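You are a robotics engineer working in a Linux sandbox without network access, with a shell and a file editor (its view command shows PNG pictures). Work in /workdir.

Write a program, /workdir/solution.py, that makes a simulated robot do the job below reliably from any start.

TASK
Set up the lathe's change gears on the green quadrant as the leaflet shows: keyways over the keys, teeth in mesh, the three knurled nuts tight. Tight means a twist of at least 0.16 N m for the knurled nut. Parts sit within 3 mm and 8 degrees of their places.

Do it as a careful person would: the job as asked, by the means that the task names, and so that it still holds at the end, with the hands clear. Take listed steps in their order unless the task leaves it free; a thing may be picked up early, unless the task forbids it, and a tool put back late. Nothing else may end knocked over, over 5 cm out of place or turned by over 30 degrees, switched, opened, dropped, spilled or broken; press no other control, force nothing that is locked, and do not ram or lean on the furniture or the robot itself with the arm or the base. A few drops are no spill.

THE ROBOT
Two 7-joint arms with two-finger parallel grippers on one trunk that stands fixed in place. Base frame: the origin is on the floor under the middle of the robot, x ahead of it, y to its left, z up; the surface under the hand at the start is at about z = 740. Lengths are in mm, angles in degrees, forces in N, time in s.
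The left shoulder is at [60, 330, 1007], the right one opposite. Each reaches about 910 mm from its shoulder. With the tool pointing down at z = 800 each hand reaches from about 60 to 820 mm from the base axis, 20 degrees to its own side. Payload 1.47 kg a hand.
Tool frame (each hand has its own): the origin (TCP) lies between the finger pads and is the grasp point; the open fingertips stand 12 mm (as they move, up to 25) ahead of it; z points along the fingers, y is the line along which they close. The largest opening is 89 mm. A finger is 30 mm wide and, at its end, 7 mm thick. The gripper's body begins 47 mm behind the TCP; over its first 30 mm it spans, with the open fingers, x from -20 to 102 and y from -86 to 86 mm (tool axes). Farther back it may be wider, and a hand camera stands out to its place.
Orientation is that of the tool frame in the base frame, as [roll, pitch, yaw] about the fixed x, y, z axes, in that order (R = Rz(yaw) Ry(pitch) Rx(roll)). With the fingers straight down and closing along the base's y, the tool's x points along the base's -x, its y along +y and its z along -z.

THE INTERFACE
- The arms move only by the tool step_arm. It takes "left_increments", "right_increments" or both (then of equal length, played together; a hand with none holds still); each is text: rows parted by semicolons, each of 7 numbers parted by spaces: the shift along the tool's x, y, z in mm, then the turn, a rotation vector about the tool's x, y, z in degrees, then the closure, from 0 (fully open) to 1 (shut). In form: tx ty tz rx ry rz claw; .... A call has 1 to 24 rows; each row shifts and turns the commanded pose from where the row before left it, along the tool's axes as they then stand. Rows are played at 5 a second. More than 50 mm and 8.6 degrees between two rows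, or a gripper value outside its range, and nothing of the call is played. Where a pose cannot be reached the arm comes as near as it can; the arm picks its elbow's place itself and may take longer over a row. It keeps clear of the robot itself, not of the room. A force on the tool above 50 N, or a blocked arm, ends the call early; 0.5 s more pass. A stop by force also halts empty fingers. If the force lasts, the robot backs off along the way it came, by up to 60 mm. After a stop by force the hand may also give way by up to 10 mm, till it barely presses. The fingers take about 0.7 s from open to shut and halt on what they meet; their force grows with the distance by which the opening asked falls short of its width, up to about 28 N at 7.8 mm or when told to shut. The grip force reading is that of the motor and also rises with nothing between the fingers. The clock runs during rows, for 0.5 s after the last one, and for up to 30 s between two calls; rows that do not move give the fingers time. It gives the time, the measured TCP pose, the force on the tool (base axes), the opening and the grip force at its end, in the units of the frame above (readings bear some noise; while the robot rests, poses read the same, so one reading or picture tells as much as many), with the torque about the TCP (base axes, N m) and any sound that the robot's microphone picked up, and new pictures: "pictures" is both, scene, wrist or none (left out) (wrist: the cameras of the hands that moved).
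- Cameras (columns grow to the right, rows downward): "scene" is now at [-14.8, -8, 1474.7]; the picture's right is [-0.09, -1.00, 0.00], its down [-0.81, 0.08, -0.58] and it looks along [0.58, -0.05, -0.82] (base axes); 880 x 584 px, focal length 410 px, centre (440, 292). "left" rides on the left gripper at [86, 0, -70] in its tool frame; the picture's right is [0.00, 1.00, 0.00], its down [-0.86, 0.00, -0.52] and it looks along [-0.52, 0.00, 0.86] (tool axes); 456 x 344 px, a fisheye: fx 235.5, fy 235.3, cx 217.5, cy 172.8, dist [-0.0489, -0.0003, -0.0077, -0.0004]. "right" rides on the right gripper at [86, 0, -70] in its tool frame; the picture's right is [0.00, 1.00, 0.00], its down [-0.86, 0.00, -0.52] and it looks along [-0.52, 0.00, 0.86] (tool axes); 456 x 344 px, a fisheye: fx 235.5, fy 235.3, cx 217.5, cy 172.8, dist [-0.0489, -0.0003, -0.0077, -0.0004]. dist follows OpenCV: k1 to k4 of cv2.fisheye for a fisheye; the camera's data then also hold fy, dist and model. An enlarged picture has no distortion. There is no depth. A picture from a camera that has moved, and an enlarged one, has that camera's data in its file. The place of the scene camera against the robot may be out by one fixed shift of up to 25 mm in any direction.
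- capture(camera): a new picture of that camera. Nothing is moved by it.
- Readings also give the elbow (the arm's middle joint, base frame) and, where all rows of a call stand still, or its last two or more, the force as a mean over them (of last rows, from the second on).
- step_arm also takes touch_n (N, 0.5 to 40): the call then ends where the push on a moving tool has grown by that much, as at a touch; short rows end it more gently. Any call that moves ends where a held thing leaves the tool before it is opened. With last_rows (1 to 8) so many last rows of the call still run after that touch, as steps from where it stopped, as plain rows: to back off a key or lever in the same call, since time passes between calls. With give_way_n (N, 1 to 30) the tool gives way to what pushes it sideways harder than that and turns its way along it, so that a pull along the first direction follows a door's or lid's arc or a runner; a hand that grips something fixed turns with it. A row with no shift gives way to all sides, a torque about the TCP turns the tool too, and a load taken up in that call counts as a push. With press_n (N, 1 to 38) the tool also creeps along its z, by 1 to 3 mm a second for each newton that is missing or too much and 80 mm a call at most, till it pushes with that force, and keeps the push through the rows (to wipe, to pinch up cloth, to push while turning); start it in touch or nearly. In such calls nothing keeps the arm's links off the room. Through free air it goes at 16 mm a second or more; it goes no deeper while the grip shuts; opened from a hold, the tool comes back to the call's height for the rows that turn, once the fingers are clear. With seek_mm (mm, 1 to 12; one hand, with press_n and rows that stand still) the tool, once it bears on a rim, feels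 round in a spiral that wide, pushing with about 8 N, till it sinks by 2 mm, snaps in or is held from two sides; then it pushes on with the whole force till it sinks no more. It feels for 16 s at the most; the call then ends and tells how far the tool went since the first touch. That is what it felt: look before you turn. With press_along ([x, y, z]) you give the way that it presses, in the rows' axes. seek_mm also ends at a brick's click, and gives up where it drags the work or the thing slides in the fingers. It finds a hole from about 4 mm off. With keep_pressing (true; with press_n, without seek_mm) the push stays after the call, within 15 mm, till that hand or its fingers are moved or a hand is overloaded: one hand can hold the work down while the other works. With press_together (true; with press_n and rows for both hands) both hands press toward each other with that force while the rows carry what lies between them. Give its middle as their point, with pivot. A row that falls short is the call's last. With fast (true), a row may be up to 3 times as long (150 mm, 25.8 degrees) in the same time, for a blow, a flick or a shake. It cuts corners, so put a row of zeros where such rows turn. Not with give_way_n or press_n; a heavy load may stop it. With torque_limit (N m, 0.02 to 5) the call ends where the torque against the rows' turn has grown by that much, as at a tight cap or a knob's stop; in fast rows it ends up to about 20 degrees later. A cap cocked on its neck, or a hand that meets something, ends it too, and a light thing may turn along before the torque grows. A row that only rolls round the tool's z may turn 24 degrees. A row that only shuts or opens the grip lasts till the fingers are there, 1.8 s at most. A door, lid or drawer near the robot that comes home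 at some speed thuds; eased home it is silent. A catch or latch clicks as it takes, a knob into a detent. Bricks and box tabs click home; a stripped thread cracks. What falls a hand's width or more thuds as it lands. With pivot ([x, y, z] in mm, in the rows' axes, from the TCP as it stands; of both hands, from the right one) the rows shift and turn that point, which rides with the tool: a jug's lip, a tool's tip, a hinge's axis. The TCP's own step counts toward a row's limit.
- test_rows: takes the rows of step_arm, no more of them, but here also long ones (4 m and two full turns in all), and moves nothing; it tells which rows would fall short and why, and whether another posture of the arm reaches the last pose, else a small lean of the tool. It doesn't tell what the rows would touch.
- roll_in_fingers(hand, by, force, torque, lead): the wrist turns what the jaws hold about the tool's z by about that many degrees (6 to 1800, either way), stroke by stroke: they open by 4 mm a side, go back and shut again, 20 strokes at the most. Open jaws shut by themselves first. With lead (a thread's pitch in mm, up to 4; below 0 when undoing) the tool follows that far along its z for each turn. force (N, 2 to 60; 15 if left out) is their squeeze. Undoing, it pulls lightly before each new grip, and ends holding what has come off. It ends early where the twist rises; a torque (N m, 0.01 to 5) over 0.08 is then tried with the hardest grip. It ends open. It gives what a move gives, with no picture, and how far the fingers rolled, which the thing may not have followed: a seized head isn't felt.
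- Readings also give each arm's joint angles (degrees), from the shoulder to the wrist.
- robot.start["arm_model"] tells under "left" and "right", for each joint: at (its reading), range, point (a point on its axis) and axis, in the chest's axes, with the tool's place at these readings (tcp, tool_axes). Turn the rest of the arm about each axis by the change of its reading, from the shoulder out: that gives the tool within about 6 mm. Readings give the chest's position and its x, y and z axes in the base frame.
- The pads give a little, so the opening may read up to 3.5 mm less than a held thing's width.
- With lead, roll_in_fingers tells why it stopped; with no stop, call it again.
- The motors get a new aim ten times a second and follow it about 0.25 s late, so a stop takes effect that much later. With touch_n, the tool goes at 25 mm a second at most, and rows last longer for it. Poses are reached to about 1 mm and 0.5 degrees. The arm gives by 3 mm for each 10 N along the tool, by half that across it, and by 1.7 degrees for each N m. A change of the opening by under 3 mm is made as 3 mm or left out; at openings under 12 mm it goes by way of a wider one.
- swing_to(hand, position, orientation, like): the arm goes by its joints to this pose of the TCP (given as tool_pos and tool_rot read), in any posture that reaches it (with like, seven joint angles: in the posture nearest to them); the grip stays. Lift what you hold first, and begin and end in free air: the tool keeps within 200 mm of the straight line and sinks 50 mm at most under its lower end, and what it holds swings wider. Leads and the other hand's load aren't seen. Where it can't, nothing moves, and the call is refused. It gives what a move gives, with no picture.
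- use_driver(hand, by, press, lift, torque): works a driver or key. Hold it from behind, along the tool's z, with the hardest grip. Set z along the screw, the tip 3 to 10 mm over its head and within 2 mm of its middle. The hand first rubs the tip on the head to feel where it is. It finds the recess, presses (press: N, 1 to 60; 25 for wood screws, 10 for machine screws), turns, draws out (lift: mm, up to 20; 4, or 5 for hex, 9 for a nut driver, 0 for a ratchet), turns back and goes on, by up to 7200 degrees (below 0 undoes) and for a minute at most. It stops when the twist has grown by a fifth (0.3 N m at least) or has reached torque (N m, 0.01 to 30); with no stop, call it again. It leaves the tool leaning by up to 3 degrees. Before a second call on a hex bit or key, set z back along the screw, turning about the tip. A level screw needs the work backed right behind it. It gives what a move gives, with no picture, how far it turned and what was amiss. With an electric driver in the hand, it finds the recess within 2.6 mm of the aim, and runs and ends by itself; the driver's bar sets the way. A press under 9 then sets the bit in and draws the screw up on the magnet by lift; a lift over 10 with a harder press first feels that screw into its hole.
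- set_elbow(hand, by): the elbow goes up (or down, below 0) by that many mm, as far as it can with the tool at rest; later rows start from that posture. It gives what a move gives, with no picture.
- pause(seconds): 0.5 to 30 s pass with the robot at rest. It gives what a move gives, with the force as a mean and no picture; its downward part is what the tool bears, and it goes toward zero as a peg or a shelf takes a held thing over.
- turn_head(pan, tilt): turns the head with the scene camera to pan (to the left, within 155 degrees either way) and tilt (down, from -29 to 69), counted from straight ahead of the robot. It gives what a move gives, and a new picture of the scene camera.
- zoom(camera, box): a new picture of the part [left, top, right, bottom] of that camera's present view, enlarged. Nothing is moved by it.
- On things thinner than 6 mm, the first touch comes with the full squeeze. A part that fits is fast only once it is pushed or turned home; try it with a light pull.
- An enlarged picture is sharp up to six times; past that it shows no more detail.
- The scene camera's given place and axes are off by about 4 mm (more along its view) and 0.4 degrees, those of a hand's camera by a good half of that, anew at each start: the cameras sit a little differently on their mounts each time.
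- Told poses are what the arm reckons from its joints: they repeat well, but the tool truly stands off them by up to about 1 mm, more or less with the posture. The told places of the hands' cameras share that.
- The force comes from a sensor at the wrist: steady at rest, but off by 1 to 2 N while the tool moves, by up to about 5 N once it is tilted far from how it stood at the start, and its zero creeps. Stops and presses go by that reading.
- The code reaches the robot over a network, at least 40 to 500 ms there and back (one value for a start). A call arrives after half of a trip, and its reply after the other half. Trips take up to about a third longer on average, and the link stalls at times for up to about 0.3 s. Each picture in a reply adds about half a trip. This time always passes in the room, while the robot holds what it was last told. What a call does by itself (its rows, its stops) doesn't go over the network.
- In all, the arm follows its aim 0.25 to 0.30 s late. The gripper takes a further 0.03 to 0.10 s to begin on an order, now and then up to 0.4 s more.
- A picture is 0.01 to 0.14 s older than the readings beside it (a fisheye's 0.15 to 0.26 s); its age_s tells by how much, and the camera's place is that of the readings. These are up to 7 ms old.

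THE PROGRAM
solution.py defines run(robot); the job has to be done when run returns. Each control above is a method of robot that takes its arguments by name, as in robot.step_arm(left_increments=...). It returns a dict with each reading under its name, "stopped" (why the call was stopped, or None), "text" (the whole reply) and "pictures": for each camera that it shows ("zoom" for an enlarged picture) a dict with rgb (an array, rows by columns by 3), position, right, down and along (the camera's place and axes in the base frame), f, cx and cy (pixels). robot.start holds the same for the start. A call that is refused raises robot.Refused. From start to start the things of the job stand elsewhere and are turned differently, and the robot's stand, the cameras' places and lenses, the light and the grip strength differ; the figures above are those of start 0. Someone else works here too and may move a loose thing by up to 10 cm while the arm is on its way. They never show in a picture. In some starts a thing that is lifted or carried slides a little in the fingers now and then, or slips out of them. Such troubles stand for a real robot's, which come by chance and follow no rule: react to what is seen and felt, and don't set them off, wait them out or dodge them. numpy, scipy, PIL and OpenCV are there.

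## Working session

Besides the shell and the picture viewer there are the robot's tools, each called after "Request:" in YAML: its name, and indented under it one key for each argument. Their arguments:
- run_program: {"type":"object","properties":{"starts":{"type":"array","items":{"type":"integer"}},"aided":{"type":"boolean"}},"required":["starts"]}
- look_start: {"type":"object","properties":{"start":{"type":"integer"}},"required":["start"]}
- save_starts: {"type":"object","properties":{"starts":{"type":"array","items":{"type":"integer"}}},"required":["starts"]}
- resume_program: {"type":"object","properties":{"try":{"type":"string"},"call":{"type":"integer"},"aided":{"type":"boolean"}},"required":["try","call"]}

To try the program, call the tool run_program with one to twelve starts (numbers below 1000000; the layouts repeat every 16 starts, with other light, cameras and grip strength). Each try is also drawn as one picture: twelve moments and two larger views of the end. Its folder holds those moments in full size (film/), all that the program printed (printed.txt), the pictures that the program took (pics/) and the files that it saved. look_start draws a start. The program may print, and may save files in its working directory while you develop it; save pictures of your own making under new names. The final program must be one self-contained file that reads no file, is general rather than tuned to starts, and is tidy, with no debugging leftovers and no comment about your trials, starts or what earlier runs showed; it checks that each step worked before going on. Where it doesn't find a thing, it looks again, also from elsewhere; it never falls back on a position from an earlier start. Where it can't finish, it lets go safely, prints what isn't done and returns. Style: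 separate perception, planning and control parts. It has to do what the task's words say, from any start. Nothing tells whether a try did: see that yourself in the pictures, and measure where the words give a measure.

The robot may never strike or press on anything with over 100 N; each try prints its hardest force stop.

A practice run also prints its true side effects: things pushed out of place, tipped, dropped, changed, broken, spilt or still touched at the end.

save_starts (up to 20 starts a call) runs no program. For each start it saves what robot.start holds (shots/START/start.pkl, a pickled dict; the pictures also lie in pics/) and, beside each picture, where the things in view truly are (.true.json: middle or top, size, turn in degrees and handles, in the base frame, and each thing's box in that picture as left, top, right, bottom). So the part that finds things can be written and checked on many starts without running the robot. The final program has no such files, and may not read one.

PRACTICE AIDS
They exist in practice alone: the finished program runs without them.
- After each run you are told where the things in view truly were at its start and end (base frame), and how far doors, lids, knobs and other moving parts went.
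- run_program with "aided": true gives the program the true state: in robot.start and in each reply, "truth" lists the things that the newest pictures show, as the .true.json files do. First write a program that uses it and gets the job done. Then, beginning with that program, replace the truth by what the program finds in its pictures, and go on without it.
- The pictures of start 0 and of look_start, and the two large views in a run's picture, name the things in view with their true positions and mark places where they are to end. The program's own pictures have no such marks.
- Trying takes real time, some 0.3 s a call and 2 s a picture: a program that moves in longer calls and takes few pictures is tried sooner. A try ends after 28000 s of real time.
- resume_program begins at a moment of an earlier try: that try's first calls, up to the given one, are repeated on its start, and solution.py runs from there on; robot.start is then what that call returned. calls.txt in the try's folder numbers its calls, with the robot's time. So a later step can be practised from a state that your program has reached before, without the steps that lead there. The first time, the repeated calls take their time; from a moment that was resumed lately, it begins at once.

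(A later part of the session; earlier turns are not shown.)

```bash
cd /workdir; ls -R runs/002_start3; cat runs/002_start3/printed.txt | head -50; cat runs/002_start3/calls.txt
```

```text
runs/002_start3:
calls.txt
film
film.png
pics
printed.txt
solution.py

runs/002_start3/film:
00_0s.png
01_0s.png
02_0s.png
03_3s.png
04_3s.png
05_3s.png
06_3s.png
07_3s.png
08_3s.png
09_6s.png
10_6s.png
11_6s.png

runs/002_start3/pics:
000_left.json
000_left.png
000_right.json
000_right.png
000_scene.json
000_scene.png
001_scene.json
001_scene.png
002_zoom.json
002_zoom.png
003_zoom.json
003_zoom.png
004_zoom.json
004_zoom.png
005_zoom.json
005_zoom.png
006_zoom.json
006_zoom.png
007_zoom.json
007_zoom.png
008_zoom.json
008_zoom.png
009_zoom.json
009_zoom.png
/workdir/runs/002_start3 ['.link', 'solution.py', 'printed.txt', 'pics']
dict_keys(['stopped', 'text', 'time', 'left_tool_pos', 'left_tool_rot', 'left_wrist_force', 'left_moment', 'left_grip_width', 'left_grasp_force', 'left_joint angles', 'left_elbow', 'right_tool_pos', 'right_tool_rot', 'right_wrist_force', 'right_moment', 'right_grip_width', 'right_grasp_force', 'right_joint angles', 'right_elbow', 'chest position', 'chest axes', 'head pan, tilt', 'truth', 'pictures', 'arm_model'])
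['Refused', 'start']
time: 2.8
left_tool_pos: [385.5, 357.0, 994.2]
left_tool_rot: [-179.6, 0.2, 179.9]
left_wrist_force: [-0.3, -0.3, 0.0]
left_moment: [0.04, -0.04, 0.0]
left_grip_width: 88.8
left_grasp_force: 0.0
left_joint angles: [27.4, -33.4, -26.9, 139.4, -14.8, 71.4, -170.9]
left_elbow: [-38.1, 407.0, 1276.9]
right_tool_pos: [349.7, -373.4, 1035.7]
right_tool_rot: [-179.4, -0.1, -178.6]
right_wrist_force: [-0.2, 0.2, -0.2]
right_moment: [-0.03, -0.03, 0.0]
right_grip_width: 88.8
right_grasp_force: 0.1
right_joint angles: [34.3, -44.5, -30.0, 137.1, -21.3, 83.9, -167.1]
right_elbow: [-68.0, -449.0, 1247.9]
left joints allow a turn about the tool's z of: [70.0, -360.0]
right joints allow a turn about the tool's z of: [360.0, -70.0]
the right forearm leant on something, up to 28 N
chest position: [-0.0, -0.1, 1006.9]
chest axes: [[1.0, 0.0, 0.0], [0.0, 1.0, 0.0], [0.0, 0.0, 1.0]]
head pan, tilt: [5.8, 53.1]
stops so far: 1
stopped in row 6 (right hand): the arm was blocked (forearm on something outside); the commanded pose is now the measured one
dict_keys(['stopped', 'text', 'time', 'left_tool_pos', 'left_tool_rot', 'left_wrist_force', 'left_moment', 'left_grip_width', 'left_grasp_force', 'left_joint angles', 'left_elbow', 'right_tool_pos', 'right_tool_rot', 'right_wrist_force', 'right_moment', 'right_grip_width', 'right_grasp_force', 'right_joint angles', 'right_elbow', "left joints allow a turn about the tool's z of", "right joints allow a turn about the tool's z of", 'the right forearm leant on something, up to 28 N', 'chest position', 'chest axes', 'head pan, tilt', 'stops so far', 'stopped in row 6 (right hand)', 'truth', 'pictures'])
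3.43 times; it has an f, cx and cy of its own {'position': array([ -12.8,    9.1, 1477.1]), 'right': array([ 0.1016, -0.9948,  0.    ]), 'down': array([-0.7958, -0.0813, -0.6001]), 'along': array([ 0.597 ,  0.0609, -0.7999]), 'f': 1543.0, 'cx': 216.7, 'cy': 831.3, 'age_s': 0.12, 'rgb': (584, 880, 3)}
7.30 times; it has an f, cx and cy of its own {'position': array([ -12.7,    9.1, 1477.1]), 'right': array([ 0.1016, -0.9948,  0.    ]), 'down': array([-0.7958, -0.0812, -0.6001]), 'along': array([ 0.597 ,  0.0609, -0.8   ]), 'f': 3278.8, 'cx': 348.8, 'cy': 1620.6, 'age_s': 0.132, 'rgb': (584, 880, 3)}
7.30 times; it has an f, cx and cy of its own {'position': array([ -12.7,    9.1, 1477.1]), 'right': array([ 0.1016, -0.9948,  0.    ]), 'down': array([-0.7958, -0.0812, -0.6001]), 'along': array([ 0.597 ,  0.0609, -0.8   ]), 'f': 3278.8, 'cx': -417.8, 'cy': 1620.6, 'age_s': 0.11, 'rgb': (584, 880, 3)}
6.87 times; it has an f, cx and cy of its own {'position': array([ -12.7,    9.1, 1477.1]), 'right': array([ 0.1016, -0.9948,  0.    ]), 'down': array([-0.7958, -0.0812, -0.6001]), 'along': array([ 0.597 ,  0.0609, -0.8   ]), 'f': 3086.0, 'cx': 354.1, 'cy': 1113.0, 'age_s': 0.122, 'rgb': (584, 880, 3)}
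6.87 times; it has an f, cx and cy of its own {'position': array([ -12.7,    9.1, 1477.1]), 'right': array([ 0.1016, -0.9948,  0.    ]), 'down': array([-0.7958, -0.0812, -0.6001]), 'along': array([ 0.597 ,  0.0609, -0.8   ]), 'f': 3086.0, 'cx': -367.3, 'cy': 1113.0, 'age_s': 0.124, 'rgb': (584, 880, 3)}
7.30 times; it has an f, cx and cy of its own {'position': array([ -12.7,    9.1, 1477.1]), 'right': array([ 0.1016, -0.9948,  0.    ]), 'down': array([-0.7958, -0.0812, -0.6001]), 'along': array([ 0.597 ,  0.0609, -0.8   ]), 'f': 3278.8, 'cx': 75.0, 'cy': 452.6, 'age_s': 0.135, 'rgb': (584, 880, 3)}
5.84 times; it has an f, cx and cy of its own {'position': array([ -12.7,    9.1, 1477.1]), 'right': array([ 0.1016, -0.9948,  0.    ]), 'down': array([-0.7958, -0.0812, -0.6001]), 'along': array([ 0.597 ,  0.0609, -0.8   ]), 'f': 2623.1, 'cx': 556.8, 'cy': 478.9, 'age_s': 0.114, 'rgb': (584, 880, 3)}
4.49 times; it has an f, cx and cy of its own {'position': array([ -12.7,    9.1, 1477.1]), 'right': array([ 0.1016, -0.9948,  0.    ]), 'down': array([-0.7958, -0.0812, -0.6001]), 'along': array([ 0.597 ,  0.0609, -0.8   ]), 'f': 2017.7, 'cx': -144.0, 'cy': 368.4, 'age_s': 0.125, 'rgb': (584, 880, 3)}
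1 2.8 s step_arm
2 3.1 s zoom
3 3.5 s zoom
4 3.9 s zoom
5 4.3 s zoom
6 4.7 s zoom
7 5.0 s zoom
8 5.4 s zoom
9 5.8 s zoom
```

View /workdir/runs/002_start3/pics/002_zoom.png

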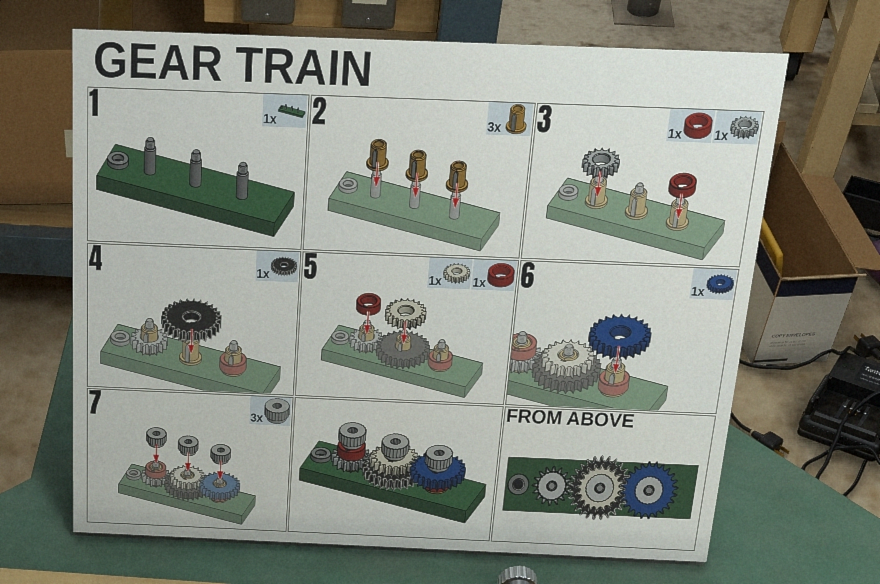

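```bash
cd /workdir; cat > sheet.py <<'EOF'
import sys
from PIL import Image
def sheet(files,out,cols=2,scale=1.0):
    ims=[Image.open(f).convert('RGB') if isinstance(f,str) else Image.fromarray(f) for f in files]
    ims=[i.resize((int(i.width*scale),int(i.height*scale)),Image.LANCZOS) if scale!=1 else i for i in ims]
    w=max(i.width for i in ims);h=max(i.height for i in ims)
    W=Image.new('RGB',(w*cols,h*((len(ims)+cols-1)//cols)))
    for k,i in enumerate(ims): W.paste(i,((k%cols)*w,(k//cols)*h))
    W.save(out)
if __name__=='__main__':
    sheet(sys.argv[4:],sys.argv[1],int(sys.argv[2]),float(sys.argv[3]))
EOF
python3 sheet.py my/a.png 2 1 runs/002_start3/pics/00[3-6]_zoom.png; python3 sheet.py my/b.png 2 1 runs/002_start3/pics/00[7-9]_zoom.png runs/002_start3/pics/001_scene.png
```

```text
(no output)
```

View /workdir/my/a.png

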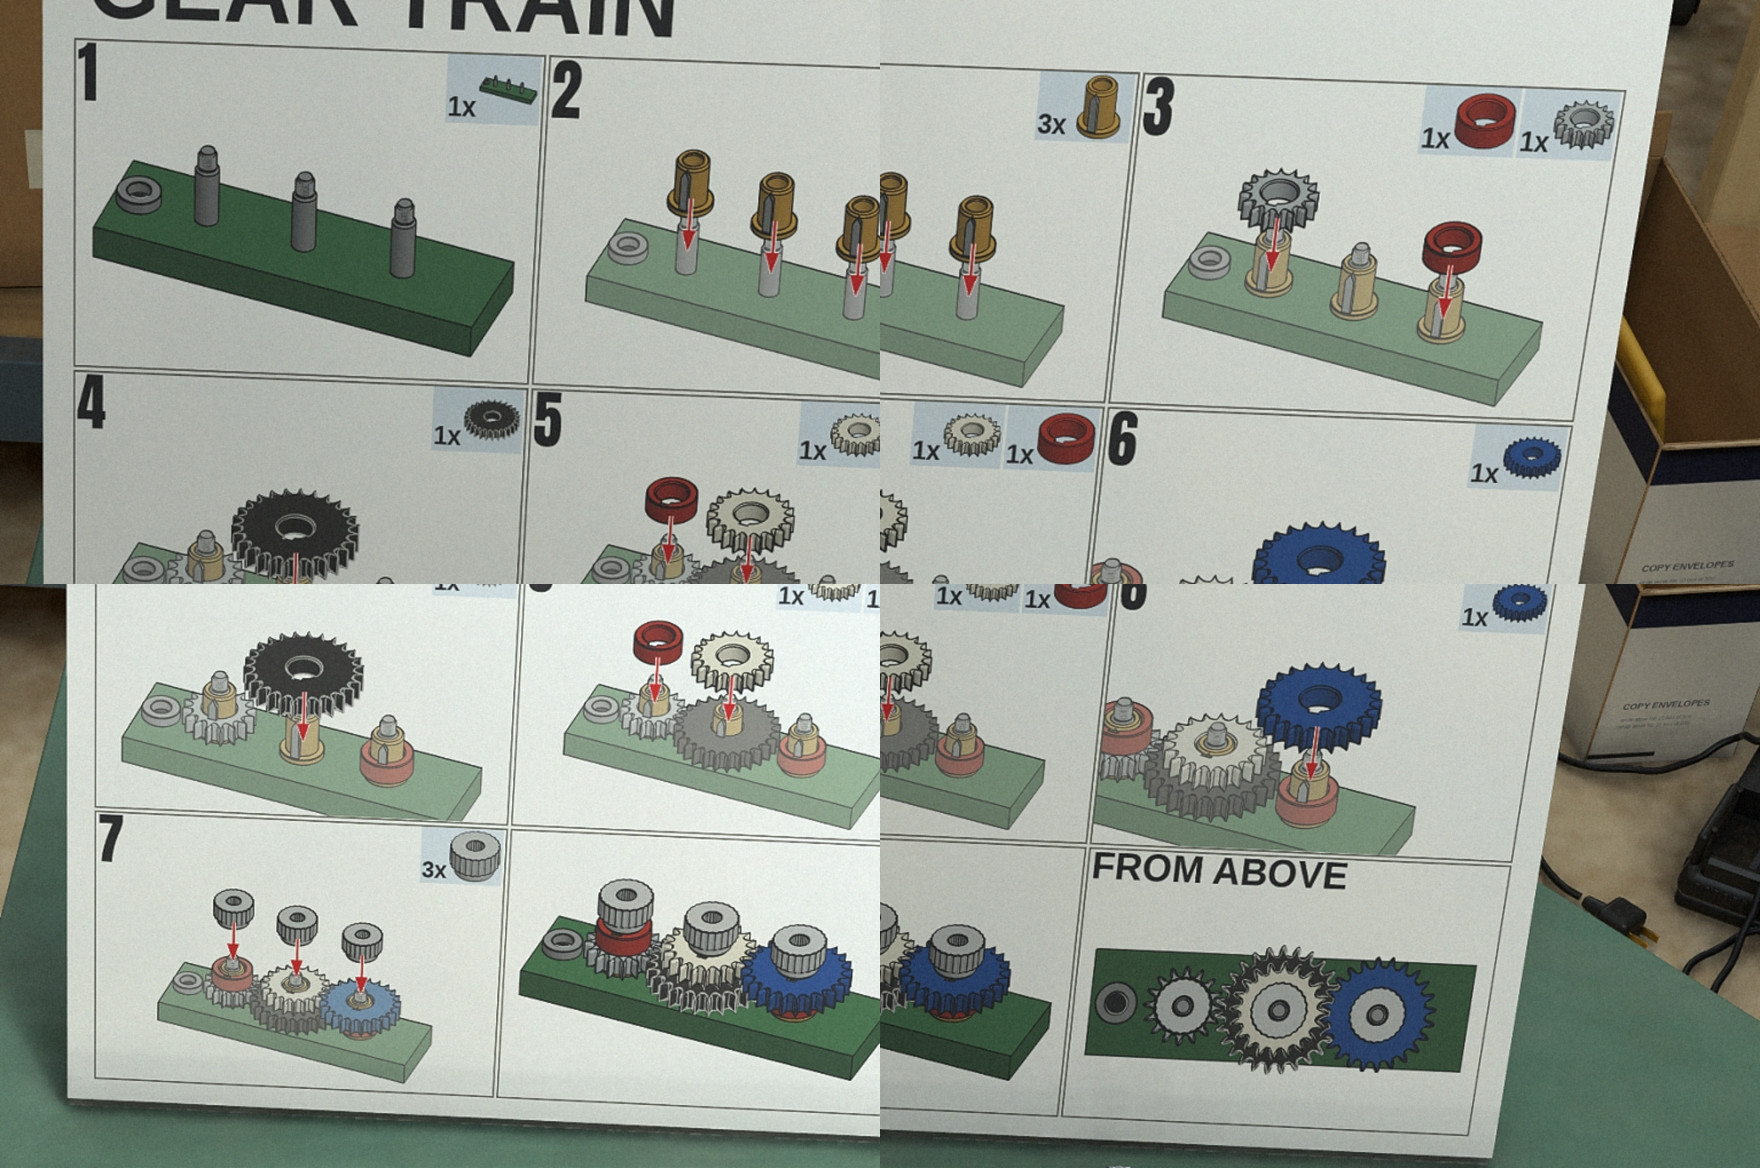

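View /workdir/my/b.png

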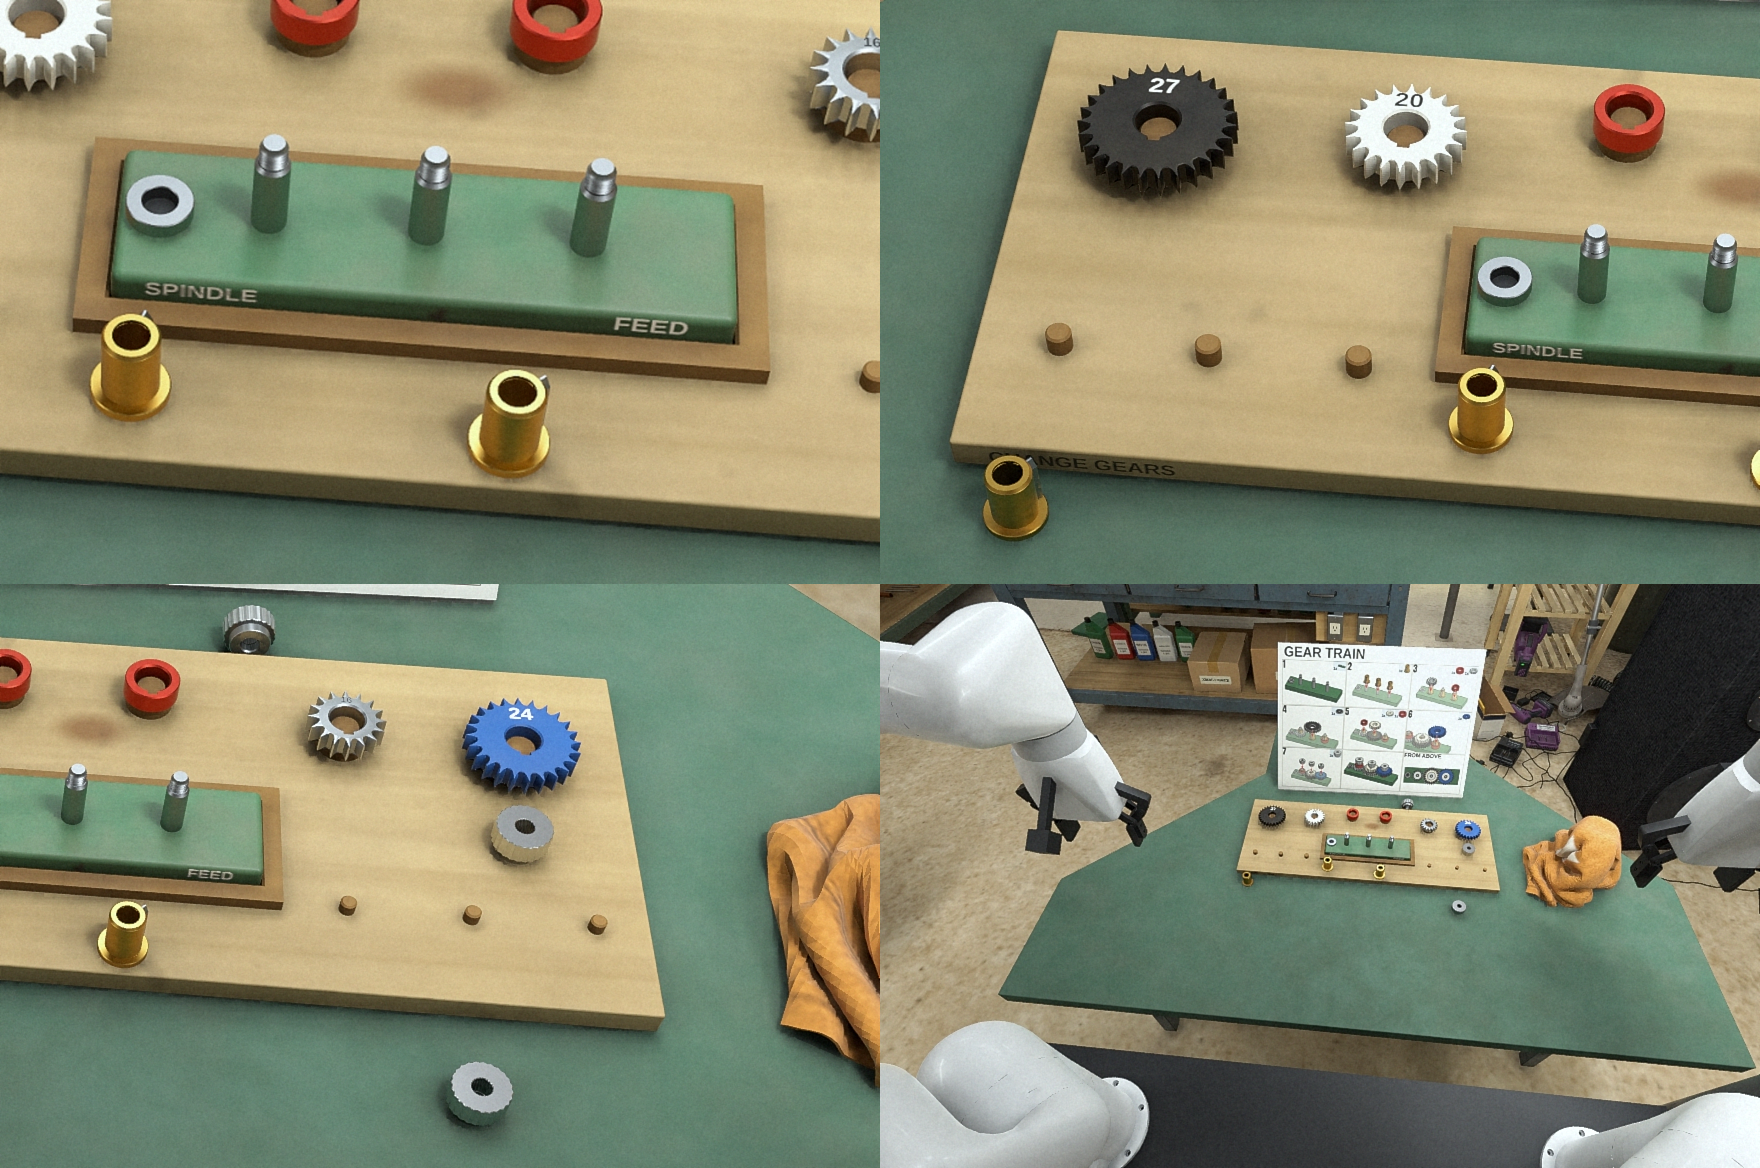

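View /workdir/runs/002_start3/film.png

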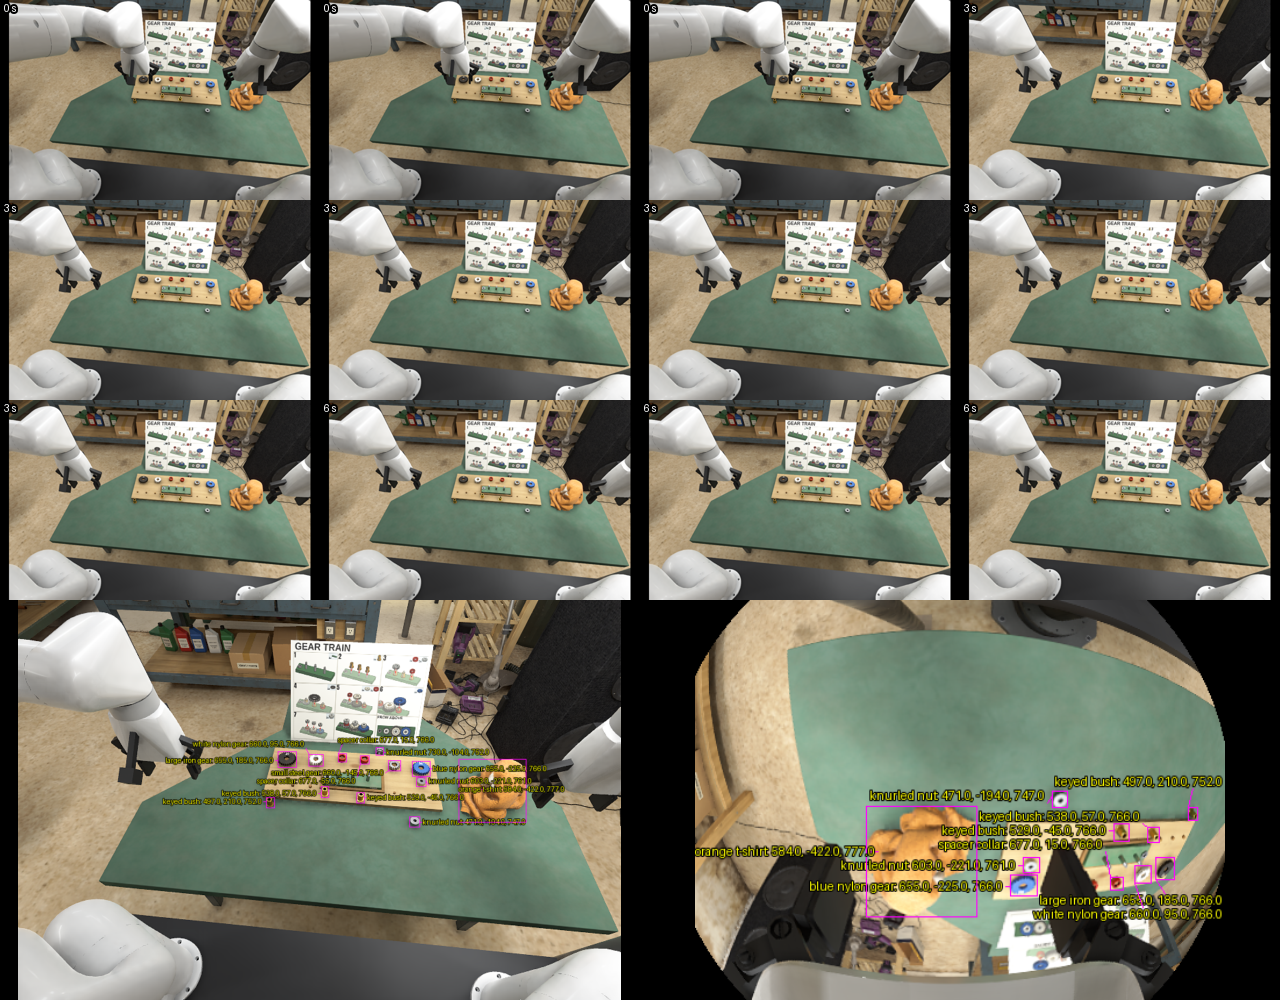

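```bash
cd /workdir; cat > dev.py <<'EOF'
import numpy as np, math, pickle, os, time
from scipy.spatial.transform import Rotation as Ro
def R_of(rpy): return Ro.from_euler('xyz',rpy,degrees=True).as_matrix()
def down(yaw=0,tilt=0):
    return Ro.from_euler('z',yaw,degrees=True).as_matrix()@np.diag([-1.,1,-1])@Ro.from_euler('y',tilt,degrees=True).as_matrix()
def project(pic,P):
    P=np.asarray(P,float); d=P-pic['position']
    x,y,z=d@pic['right'],d@pic['down'],d@pic['along']
    if pic.get('model')=='fisheye':
        r=np.hypot(x,y)+1e-9; t=np.arctan2(r,z); k=pic['dist']
        td=t*(1+k[0]*t**2+k[1]*t**4+k[2]*t**6+k[3]*t**8)
        return np.stack([pic['cx']+pic['f']*td*x/r,pic['cy']+pic['fy']*td*y/r],-1)
    return np.stack([pic['cx']+pic['f']*x/z,pic['cy']+pic['f']*y/z],-1)
class D:
    def __init__(s,robot):
        s.r=robot; s.last=robot.start; s.claw={'left':0,'right':0}; s.cam=dict(robot.start['pictures']); s.n=0
        s.mount={}
        for h in ('left','right'):
            p,R=s.pose(h); c=robot.start['pictures'].get(h)
            if c is not None: s.mount[h]=(R.T@(c['position']-p),[R.T@c[k] for k in('right','down','along')],c)
    def call(s,name,**k):
        r=getattr(s.r,name)(**k)
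        if 'left_tool_pos' in r: s.last=r
        if r.get('stopped'): print('  STOPPED',name,r['stopped'])
        return r
    def pose(s,h): return np.array(s.last[h+'_tool_pos']),R_of(s.last[h+'_tool_rot'])
    def rows(s,h,p,R,step=40,rstep=8,claw=None):
        p0,R0=s.pose(h)
        if claw is not None: s.claw[h]=claw
        if R is None: R=R0
        rv=Ro.from_matrix(R0.T@R).as_rotvec(degrees=True); p=np.asarray(p,float)
        n=max(1,int(math.ceil(max(np.linalg.norm(p-p0)/step,np.linalg.norm(rv)/rstep))))
        out=[]
        for i in range(n):
            Ri=R0@Ro.from_rotvec(rv*i/n,degrees=True).as_matrix()
            out.append(list(Ri.T@(p-p0)/n)+list(rv/n)+[s.claw[h]])
        return out
    def play(s,h,rows,**k):
        for i in range(0,len(rows),24):
            r=s.call('step_arm',**{h+'_increments':';'.join(' '.join('%.4f'%v for v in x) for x in rows[i:i+24])},**k)
            if r['stopped']: break
        return r
    def move(s,h,p,R=None,step=40,rstep=8,claw=None,**k): return s.play(h,s.rows(h,p,R,step,rstep,claw),**k)
    def grip(s,h,c):
        s.claw[h]=c; return s.play(h,[[0]*6+[c]])
    def wcam(s,h):
        p,R=s.pose(h); t,ax,c=s.mount[h]; c=dict(c); c['position']=p+R@t
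        for k,a in zip(('right','down','along'),ax): c[k]=R@a
        return c
    def zoom(s,h,P,w=76,name=None):
        u=project(s.wcam(h),P); hh=w*344/456
        r=s.call('zoom',camera=h,box=[float(u[0]-w/2),float(u[1]-hh/2),float(u[0]+w/2),float(u[1]+hh/2)])
        z=r['pictures']['zoom']; s.keep(z,name,h); return z
    def keep(s,z,name,h):
        s.n+=1
        if name: pickle.dump(dict(pic=z,pose=s.pose(h),width=s.last[h+'_grip_width'],truth=s.last.get('truth')),open(name+'.pkl','wb'))
    def st(s,h,tag=''):
        l=s.last; print(tag,'t',l['time'],l[h+'_tool_pos'],l[h+'_tool_rot'],'F',l[h+'_wrist_force'],'M',l[h+'_moment'],'w',l[h+'_grip_width'],l[h+'_grasp_force'])
    def jt(s,h): print('   joints',s.last[h+'_joint angles'],'elbow',s.last[h+'_elbow'])
EOF
cat > solution.py <<'EOF'
import sys; sys.path.insert(0,'/workdir')
from dev import *
def run(robot):
    d=D(robot); h='right'
    print(robot.start['truth'] if not isinstance(robot.start['truth'],list) else robot.start['truth'][:2])
    t0=time.time()
    d.move('left',[400,330,1020],down(0)); d.jt('left')
    d.move(h,[480,-150,950],down(0)); d.st(h); d.jt(h)
    r=d.call('turn_head',pan=-85,tilt=35); d.keep(r['pictures']['scene'],'room_r',h)
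    r=d.call('turn_head',pan=85,tilt=35); d.keep(r['pictures']['scene'],'room_l',h)
    r=d.call('turn_head',pan=0,tilt=50)
    print('real',time.time()-t0)
    d.move(h,[540,-20,840],down(0)); d.st(h); d.jt(h)
    d.move(h,[540,-20,840],down(0)); d.st(h)
    r=d.call('capture',camera=h); print(r['text']); d.keep(r['pictures'][h],'w0',h)
    z=d.zoom(h,[540,-20,785],w=200,name='q0'); print({k:(v if k!='rgb' else v.shape) for k,v in z.items()})
    z=d.zoom(h,[540,-20,785],w=76,name='q1'); print({k:(v if k!='rgb' else v.shape) for k,v in z.items()})
    print('real',time.time()-t0)
    for name,P,w in [('g16',[610,-145,771],130),('g24',[605,-225,771],150),('col',[627,-55,771],100),('g20',[610,95,771],130),('nut',[474,-218,769],100),('bush',[432,-101,764],100)]:
        d.move(h,[P[0]+60,P[1],850],down(0)); 
        d.zoom(h,np.array(P)-[0,0,4],w=w*.8,name=name+'_top'); d.st(h,name)
        d.move(h,[P[0]-30,P[1],P[2]+35],down(0)); 
        d.zoom(h,np.array(P)-[0,0,6],w=w,name=name+'_side'); d.jt(h)
        d.move(h,[P[0]-30,P[1],850],down(0)); 
    print('real',time.time()-t0)
    d.move(h,[360,-150,850],down(0))
    for c in (0,0.3,0.5,0.65,0.8,1.0):
        d.move(h,[360,-150,775],down(0),claw=c); d.grip(h,c); d.st(h,'above %.2f'%c)
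        r=d.move(h,[360,-150,745],down(0),step=2,touch_n=3); d.st(h,'touch')
        if c==0: print(r['text'])
        d.call('pause',seconds=0.5); d.st(h,'after')
    d.move(h,[360,-150,800],down(0))
    r=d.call('capture',camera=h)
    print('real',time.time()-t0)
    print(d.call('test_rows',right_increments='-400 0 0 0 0 0 0; 0 0 0 0 0 100 0;0 0 0 0 0 -300 0')['text'])
EOF
```

```text
(no output)
```

Request:
run_program:
  starts: [0]
  aided: true

```text
start 0: the program ran to its end; ended at 138 s after 74 calls; force stops 0; side effects: none; picture: runs/003_start0/film.png
truly, at the start (base frame, mm): keyed bush middle [438.0, 228.0, 752.0], turned 135.0 degrees; keyed bush middle [452.0, 145.0, 752.0], turned -102.0 degrees; keyed bush middle [432.0, -101.0, 752.0], turned 70.0 degrees; small steel gear middle [610.0, -145.0, 766.0], turned -90.0 degrees; large iron gear middle [605.0, 185.0, 766.0], turned -90.0 degrees; white nylon gear middle [610.0, 95.0, 766.0], turned -90.0 degrees; blue nylon gear middle [605.0, -225.0, 766.0], turned -90.0 degrees; spacer collar middle [627.0, 15.0, 766.0], turned -90.0 degrees; spacer collar middle [627.0, -55.0, 766.0], turned -90.0 degrees; knurled nut middle [474.0, -218.0, 761.0], turned -35.0 degrees; knurled nut middle [633.0, -98.0, 761.0], turned 9.0 degrees; knurled nut middle [554.0, -288.0, 747.0], turned -103.0 degrees; orange t-shirt middle [534.0, -422.0, 777.0], its own corners (two of the hem, then the upper outer ends) [[462.0, -421.0, 741.0], [533.0, -408.0, 742.0], [586.0, -511.0, 741.0], [485.0, -348.0, 742.0]], the middle of its top edge [623.0, -433.0, 745.0], 18% lying open; gear quadrant middle [540.0, -20.0, 777.0], turned -90.0 degrees; change gears kit board middle [565.0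, -20.0, 752.0], turned -90.0 degrees; gear train leaflet middle [792.0, -15.0, 873.0], turned -93.0 degrees
truly, at the end (base frame, mm): keyed bush middle [438.0, 228.0, 752.0], turned 135.0 degrees; keyed bush middle [452.0, 145.0, 752.0], turned -102.0 degrees; keyed bush middle [432.0, -101.0, 752.0], turned 70.0 degrees; small steel gear middle [610.0, -145.0, 766.0], turned -90.0 degrees; large iron gear middle [605.0, 185.0, 766.0], turned -90.0 degrees; white nylon gear middle [610.0, 95.0, 766.0], turned -90.0 degrees; blue nylon gear middle [605.0, -225.0, 766.0], turned -90.0 degrees; spacer collar middle [627.0, 15.0, 766.0], turned -90.0 degrees; spacer collar middle [627.0, -55.0, 766.0], turned -90.0 degrees; knurled nut middle [474.0, -218.0, 761.0], turned -35.0 degrees; knurled nut middle [633.0, -98.0, 761.0], turned 9.0 degrees; knurled nut middle [554.0, -288.0, 747.0], turned -103.0 degrees; gear quadrant middle [540.0, -20.0, 777.0], turned -90.0 degrees; change gears kit board middle [565.0, -20.0, 752.0], turned -90.0 degrees; orange t-shirt middle [534.0, -422.0, 777.0], its own corners (two of the hem, then the upper outer ends) [[462.0, -421.0, 741.0], [533.0, -408.0, 742.0], [586.0, -511.0, 741.0], [485.0, -348.0, 742.0]], the middle of its top edge [623.0, -433.0, 745.0], 18% lying open; gear train leaflet middle [792.0, -15.0, 873.0], turned -93.0 degrees
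50.0, 830.8]
right_tool_rot: [180.0, -0.1, 180.0]
right_wrist_force: [0.0, 0.1, -0.2]
right_moment: [-0.02, 0.0, 0.01]
right_grip_width: 88.7
right_grasp_force: 0.1
right_joint angles: [-58.6, -90.2, 77.0, 144.4, 79.4, 97.8, 156.3]
right_elbow: [-49.0, -53.0, 1018.0]
right joints allow a turn about the tool's z of: [0.0, -10.0]
chest position: [0.0, -0.1, 1006.7]
chest axes: [[1.0, 0.0, 0.0], [0.0, 1.0, 0.0], [0.0, 0.0, 1.0]]
head pan, tilt: [-0.1, 50.0]
after t 66.7 [360.0, -150.0, 830.8] [180.0, -0.1, 180.0] F [0.0, -0.3, -0.3] M [0.04, 0.0, 0.0] w 88.7 0.1
above 0.30 t 68.9 [360.0, -150.0, 830.8] [180.0, -0.1, 180.0] F [-0.1, -0.1, -0.2] M [0.01, -0.01, 0.0] w 62.0 0.0
touch t 79.1 [360.0, -150.0, 830.8] [180.0, -0.1, 180.0] F [-0.1, 0.1, -0.4] M [-0.01, -0.01, 0.0] w 62.0 0.2
after t 80.5 [360.0, -150.0, 830.8] [180.0, -0.1, 180.0] F [0.2, -0.1, -0.4] M [0.01, 0.04, 0.0] w 62.0 0.0
above 0.50 t 82.5 [360.0, -150.0, 830.8] [180.0, -0.1, 180.0] F [0.0, -0.1, -0.2] M [0.01, 0.01, 0.0] w 45.0 0.1
touch t 92.7 [360.0, -150.0, 830.8] [180.0, -0.1, 180.0] F [0.3, -0.1, -0.3] M [0.01, 0.05, 0.01] w 45.0 0.0
after t 94.0 [360.0, -150.0, 830.8] [180.0, -0.1, 180.0] F [0.2, -0.2, -0.2] M [0.02, 0.03, 0.0] w 45.0 0.0
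above 0.65 t 96.5 [360.0, -150.0, 830.8] [180.0, -0.1, 180.0] F [0.2, 0.0, -0.3] M [0.01, 0.02, 0.0] w 30.7 0.0
touch t 106.7 [360.0, -150.0, 830.8] [180.0, -0.1, 180.0] F [0.3, -0.2, 0.0] M [0.03, 0.04, 0.0] w 30.7 0.0
after t 108.0 [360.0, -150.0, 830.8] [180.0, -0.1, 180.0] F [0.1, -0.3, -0.2] M [0.04, 0.02, 0.0] w 30.7 0.0
above 0.80 t 110.6 [360.0, -150.0, 830.8] [180.0, -0.1, 180.0] F [0.3, -0.2, 0.0] M [0.03, 0.04, 0.0] w 18.0 0.0
touch t 120.7 [360.0, -150.0, 830.8] [180.0, -0.1, 180.0] F [0.2, -0.2, -0.2] M [0.03, 0.04, 0.0] w 18.0 0.1
after t 122.0 [360.0, -150.0, 830.8] [180.0, -0.1, 180.0] F [0.1, -0.1, -0.2] M [0.02, 0.02, 0.0] w 18.0 0.0
above 1.00 t 124.5 [360.0, -150.0, 830.8] [180.0, -0.1, 180.0] F [0.2, 0.0, -0.3] M [-0.01, 0.02, 0.0] w 0.0 22.7
touch t 134.8 [360.0, -150.0, 830.8] [180.0, -0.1, 180.0] F [0.1, -0.3, -0.1] M [0.04, 0.02, 0.0] w 0.0 22.6
after t 136.1 [360.0, -150.0, 830.8] [180.0, -0.1, 180.0] F [0.2, -0.3, -0.1] M [0.05, 0.03, 0.0] w 0.0 22.4
real 130.31266331672668
right hand would fall short: row 1, 2, 3 (row 1: joint 7 at its end (1 is at the shoulder); short by 16.0 mm and 0.0 degrees; no clear posture reaches the last pose from here; it does with the tool turned by [5.0, -14.0, 0.0] degrees about the base axes)
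```

```bash
cd /workdir; head -c 7000 runs/003_start0/printed.txt; ls runs/003_start0
```

```text
[{'name': 'keyed bush', 'centre': [438.0, 228.0, 752.0], 'size': [22.0, 22.0, 24.0], 'yaw': 135.0, 'tilt': 0, 'foot_top_z': [740.0, 764.0]}, {'name': 'keyed bush', 'centre': [452.0, 145.0, 752.0], 'size': [22.0, 22.0, 24.0], 'yaw': -102.0, 'tilt': 0, 'foot_top_z': [740.0, 764.0]}]
   joints [30.4, -30.0, -24.6, 133.3, -12.5, 74.7, -168.0] elbow [-20.0, 401.8, 1284.9]
 t 5.6 [480.7, -151.0, 950.4] [180.0, 0.0, 180.0] F [0.0, -0.1, -0.1] M [0.01, 0.0, 0.01] w 88.7 0.1
   joints [-74.1, -43.6, 80.4, 118.1, 44.4, 76.2, 169.5] elbow [55.9, -127.9, 1225.1]
real 14.25166916847229
 t 15.7 [539.8, -20.1, 839.2] [-179.9, -0.1, 180.0] F [-0.1, -0.5, -0.4] M [0.08, -0.02, 0.01] w 88.7 0.0
   joints [-91.0, -67.6, 97.2, 96.8, 68.2, 80.9, 175.3] elbow [117.0, -58.1, 1112.1]
 t 17.4 [539.8, -19.2, 840.8] [180.0, 0.0, 180.0] F [0.0, -0.1, -0.3] M [0.01, 0.0, 0.0] w 88.7 0.0
taken
{'position': array([454.8, -18.9, 910.5]), 'right': array([ 5.e-04,  1.e+00, -5.e-04]), 'down': array([ 8.565e-01, -2.000e-04,  5.163e-01]), 'along': array([ 5.163e-01, -8.000e-04, -8.565e-01]), 'f': 468.2, 'cx': 232.1, 'cy': 196.5, 'age_s': 0.212, 'rgb': (456, 456, 3)}
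{'position': array([454.8, -18.9, 910.5]), 'right': array([ 5.e-04,  1.e+00, -5.e-04]), 'down': array([ 8.565e-01, -2.000e-04,  5.163e-01]), 'along': array([ 5.163e-01, -7.000e-04, -8.565e-01]), 'f': 1382.2, 'cx': 237.6, 'cy': 150.8, 'age_s': 0.183, 'rgb': (456, 456, 3)}
real 20.06882667541504
g16 t 21.5 [669.6, -143.8, 850.1] [180.0, 0.0, 180.0] F [0.0, -0.1, -0.4] M [0.0, -0.01, 0.0] w 88.7 0.1
   joints [-101.4, -68.0, 99.7, 103.3, 70.3, 76.1, 159.7] elbow [164.9, -71.0, 1109.0]
g24 t 27.0 [665.3, -225.0, 848.9] [180.0, -0.2, -179.9] F [0.0, 0.0, -0.1] M [0.02, -0.01, -0.01] w 88.7 0.1
   joints [-104.8, -66.9, 98.1, 109.6, 70.3, 75.2, 149.7] elbow [179.9, -80.1, 1115.0]
col t 32.8 [678.4, -68.3, 849.0] [179.8, -0.2, 180.0] F [0.1, -0.6, -0.4] M [0.08, 0.02, 0.0] w 88.7 0.0
   joints [-102.1, -88.3, 84.8, 88.3, 88.3, 95.1, 169.6] elbow [172.1, -55.0, 1020.9]
g20 t 37.7 [613.2, -20.9, 849.8] [180.0, -0.1, -179.6] F [-0.1, 0.0, -0.2] M [0.0, -0.01, 0.01] w 88.7 0.0
   joints [-107.5, -87.5, 79.0, 76.6, 90.2, 101.4, 175.3] elbow [197.1, -67.0, 1029.8]
nut t 42.5 [533.8, -217.8, 848.5] [179.5, 0.3, -179.9] F [0.1, 0.2, -0.2] M [-0.03, 0.02, 0.0] w 88.7 0.1
   joints [-81.4, -96.6, 80.8, 135.4, 87.5, 100.7, 143.4] elbow [67.1, -34.2, 981.9]
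bush t 47.5 [492.9, -100.2, 849.6] [179.9, -0.2, 180.0] F [-0.2, -0.3, -0.3] M [0.03, -0.04, 0.0] w 88.7 0.2
   joints [-65.4, -96.8, 81.6, 133.7, 89.0, 100.5, 161.4] elbow [-14.0, -42.9, 980.2]
real 53.19369864463806
above 0.00 t 54.3 [359.9, -150.4, 840.3] [180.0, -0.1, 180.0] F [0.2, -0.1, 0.1] M [0.01, 0.04, 0.0] w 88.7 0.1
touch t 65.4 [360.0, -150.0, 830.8] [180.0, -0.1, 180.0] F [0.0, 0.1, -0.2] M [-0.02, 0.0, 0.01] w 88.7 0.1
time: 65.4
left_tool_pos: [400.6, 329.3, 1020.5]
left_tool_rot: [180.0, 0.0, 180.0]
left_wrist_force: [-0.2, 0.0, 0.3]
left_moment: [-0.01, -0.03, 0.0]
left_grip_width: 88.7
left_grasp_force: 0.1
left_joint angles: [30.4, -30.0, -24.6, 133.4, -12.5, 74.7, -167.9]
left_elbow: [-20.0, 401.8, 1284.9]
right_tool_pos: [360.0, -150.0, 830.8]
right_tool_rot: [180.0, -0.1, 180.0]
right_wrist_force: [0.0, 0.1, -0.2]
right_moment: [-0.02, 0.0, 0.01]
right_grip_width: 88.7
right_grasp_force: 0.1
right_joint angles: [-58.6, -90.2, 77.0, 144.4, 79.4, 97.8, 156.3]
right_elbow: [-49.0, -53.0, 1018.0]
right joints allow a turn about the tool's z of: [0.0, -10.0]
chest position: [0.0, -0.1, 1006.7]
chest axes: [[1.0, 0.0, 0.0], [0.0, 1.0, 0.0], [0.0, 0.0, 1.0]]
head pan, tilt: [-0.1, 50.0]
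after t 66.7 [360.0, -150.0, 830.8] [180.0, -0.1, 180.0] F [0.0, -0.3, -0.3] M [0.04, 0.0, 0.0] w 88.7 0.1
above 0.30 t 68.9 [360.0, -150.0, 830.8] [180.0, -0.1, 180.0] F [-0.1, -0.1, -0.2] M [0.01, -0.01, 0.0] w 62.0 0.0
touch t 79.1 [360.0, -150.0, 830.8] [180.0, -0.1, 180.0] F [-0.1, 0.1, -0.4] M [-0.01, -0.01, 0.0] w 62.0 0.2
after t 80.5 [360.0, -150.0, 830.8] [180.0, -0.1, 180.0] F [0.2, -0.1, -0.4] M [0.01, 0.04, 0.0] w 62.0 0.0
above 0.50 t 82.5 [360.0, -150.0, 830.8] [180.0, -0.1, 180.0] F [0.0, -0.1, -0.2] M [0.01, 0.01, 0.0] w 45.0 0.1
touch t 92.7 [360.0, -150.0, 830.8] [180.0, -0.1, 180.0] F [0.3, -0.1, -0.3] M [0.01, 0.05, 0.01] w 45.0 0.0
after t 94.0 [360.0, -150.0, 830.8] [180.0, -0.1, 180.0] F [0.2, -0.2, -0.2] M [0.02, 0.03, 0.0] w 45.0 0.0
above 0.65 t 96.5 [360.0, -150.0, 830.8] [180.0, -0.1, 180.0] F [0.2, 0.0, -0.3] M [0.01, 0.02, 0.0] w 30.7 0.0
touch t 106.7 [360.0, -150.0, 830.8] [180.0, -0.1, 180.0] F [0.3, -0.2, 0.0] M [0.03, 0.04, 0.0] w 30.7 0.0
after t 108.0 [360.0, -150.0, 830.8] [180.0, -0.1, 180.0] F [0.1, -0.3, -0.2] M [0.04, 0.02, 0.0] w 30.7 0.0
above 0.80 t 110.6 [360.0, -150.0, 830.8] [180.0, -0.1, 180.0] F [0.3, -0.2, 0.0] M [0.03, 0.04, 0.0] w 18.0 0.0
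touch t 120.7 [360.0, -150.0, 830.8] [180.0, -0.1, 180.0] F [0.2, -0.2, -0.2] M [0.03, 0.04, 0.0] w 18.0 0.1
after t 122.0 [360.0, -150.0, 830.8] [180.0, -0.1, 180.0] F [0.1, -0.1, -0.2] M [0.02, 0.02, 0.0] w 18.0 0.0
above 1.00 t 124.5 [360.0, -150.0, 830.8] [180.0, -0.1, 180.0] F [0.2, 0.0, -0.3] M [-0.01, 0.02, 0.0] w 0.0 22.7
touch t 134.8 [360.0, -150.0, 830.8] [180.0, -0.1, 180.0] F [0.1, -0.3, -0.1] M [0.04, 0.02, 0.0] w 0.0 22.6
after t 136.1 [360.0, -150.0, 830.8] [180.0, -0.1, 180.0] F [0.2, -0.3, -0.1] M [0.05, 0.03, 0.0] w 0.0 22.4
real 130.31266331672668
right hand would fall short: row 1, 2, 3 (row 1: joint 7 at its end (1 is at the shoulder); short by 16.0 mm and 0.0 degrees; no clear posture reaches the last pose from here; it does with the tool turned by [5.0, -14.0, 0.0] degrees about the base axes)
bush_side.pkl
bush_top.pkl
calls.txt
col_side.pkl
col_top.pkl
film
film.png
g16_side.pkl
g16_top.pkl
g20_side.pkl
g20_top.pkl
g24_side.pkl
g24_top.pkl
nut_side.pkl
nut_top.pkl
pics
printed.txt
q0.pkl
q1.pkl
room_l.pkl
room_r.pkl
solution.py
w0.pkl
```

```bash
cd /workdir; cat > pk.py <<'EOF'
import sys,pickle
from sheet import sheet
sheet([pickle.load(open(f,'rb'))['pic']['rgb'] for f in sys.argv[4:]],sys.argv[1],int(sys.argv[2]),float(sys.argv[3]))
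EOF
R=runs/003_start0; python3 pk.py my/a.png 2 1 $R/room_r.pkl $R/room_l.pkl;  python3 pk.py my/b.png 4 1 $R/{w0,q0,q1,g16_top,g16_side,g24_top,g24_side,col_top,col_side,g20_top,g20_side,nut_top,nut_side,bush_top,bush_side}.pkl
```

```text
(no output)
```

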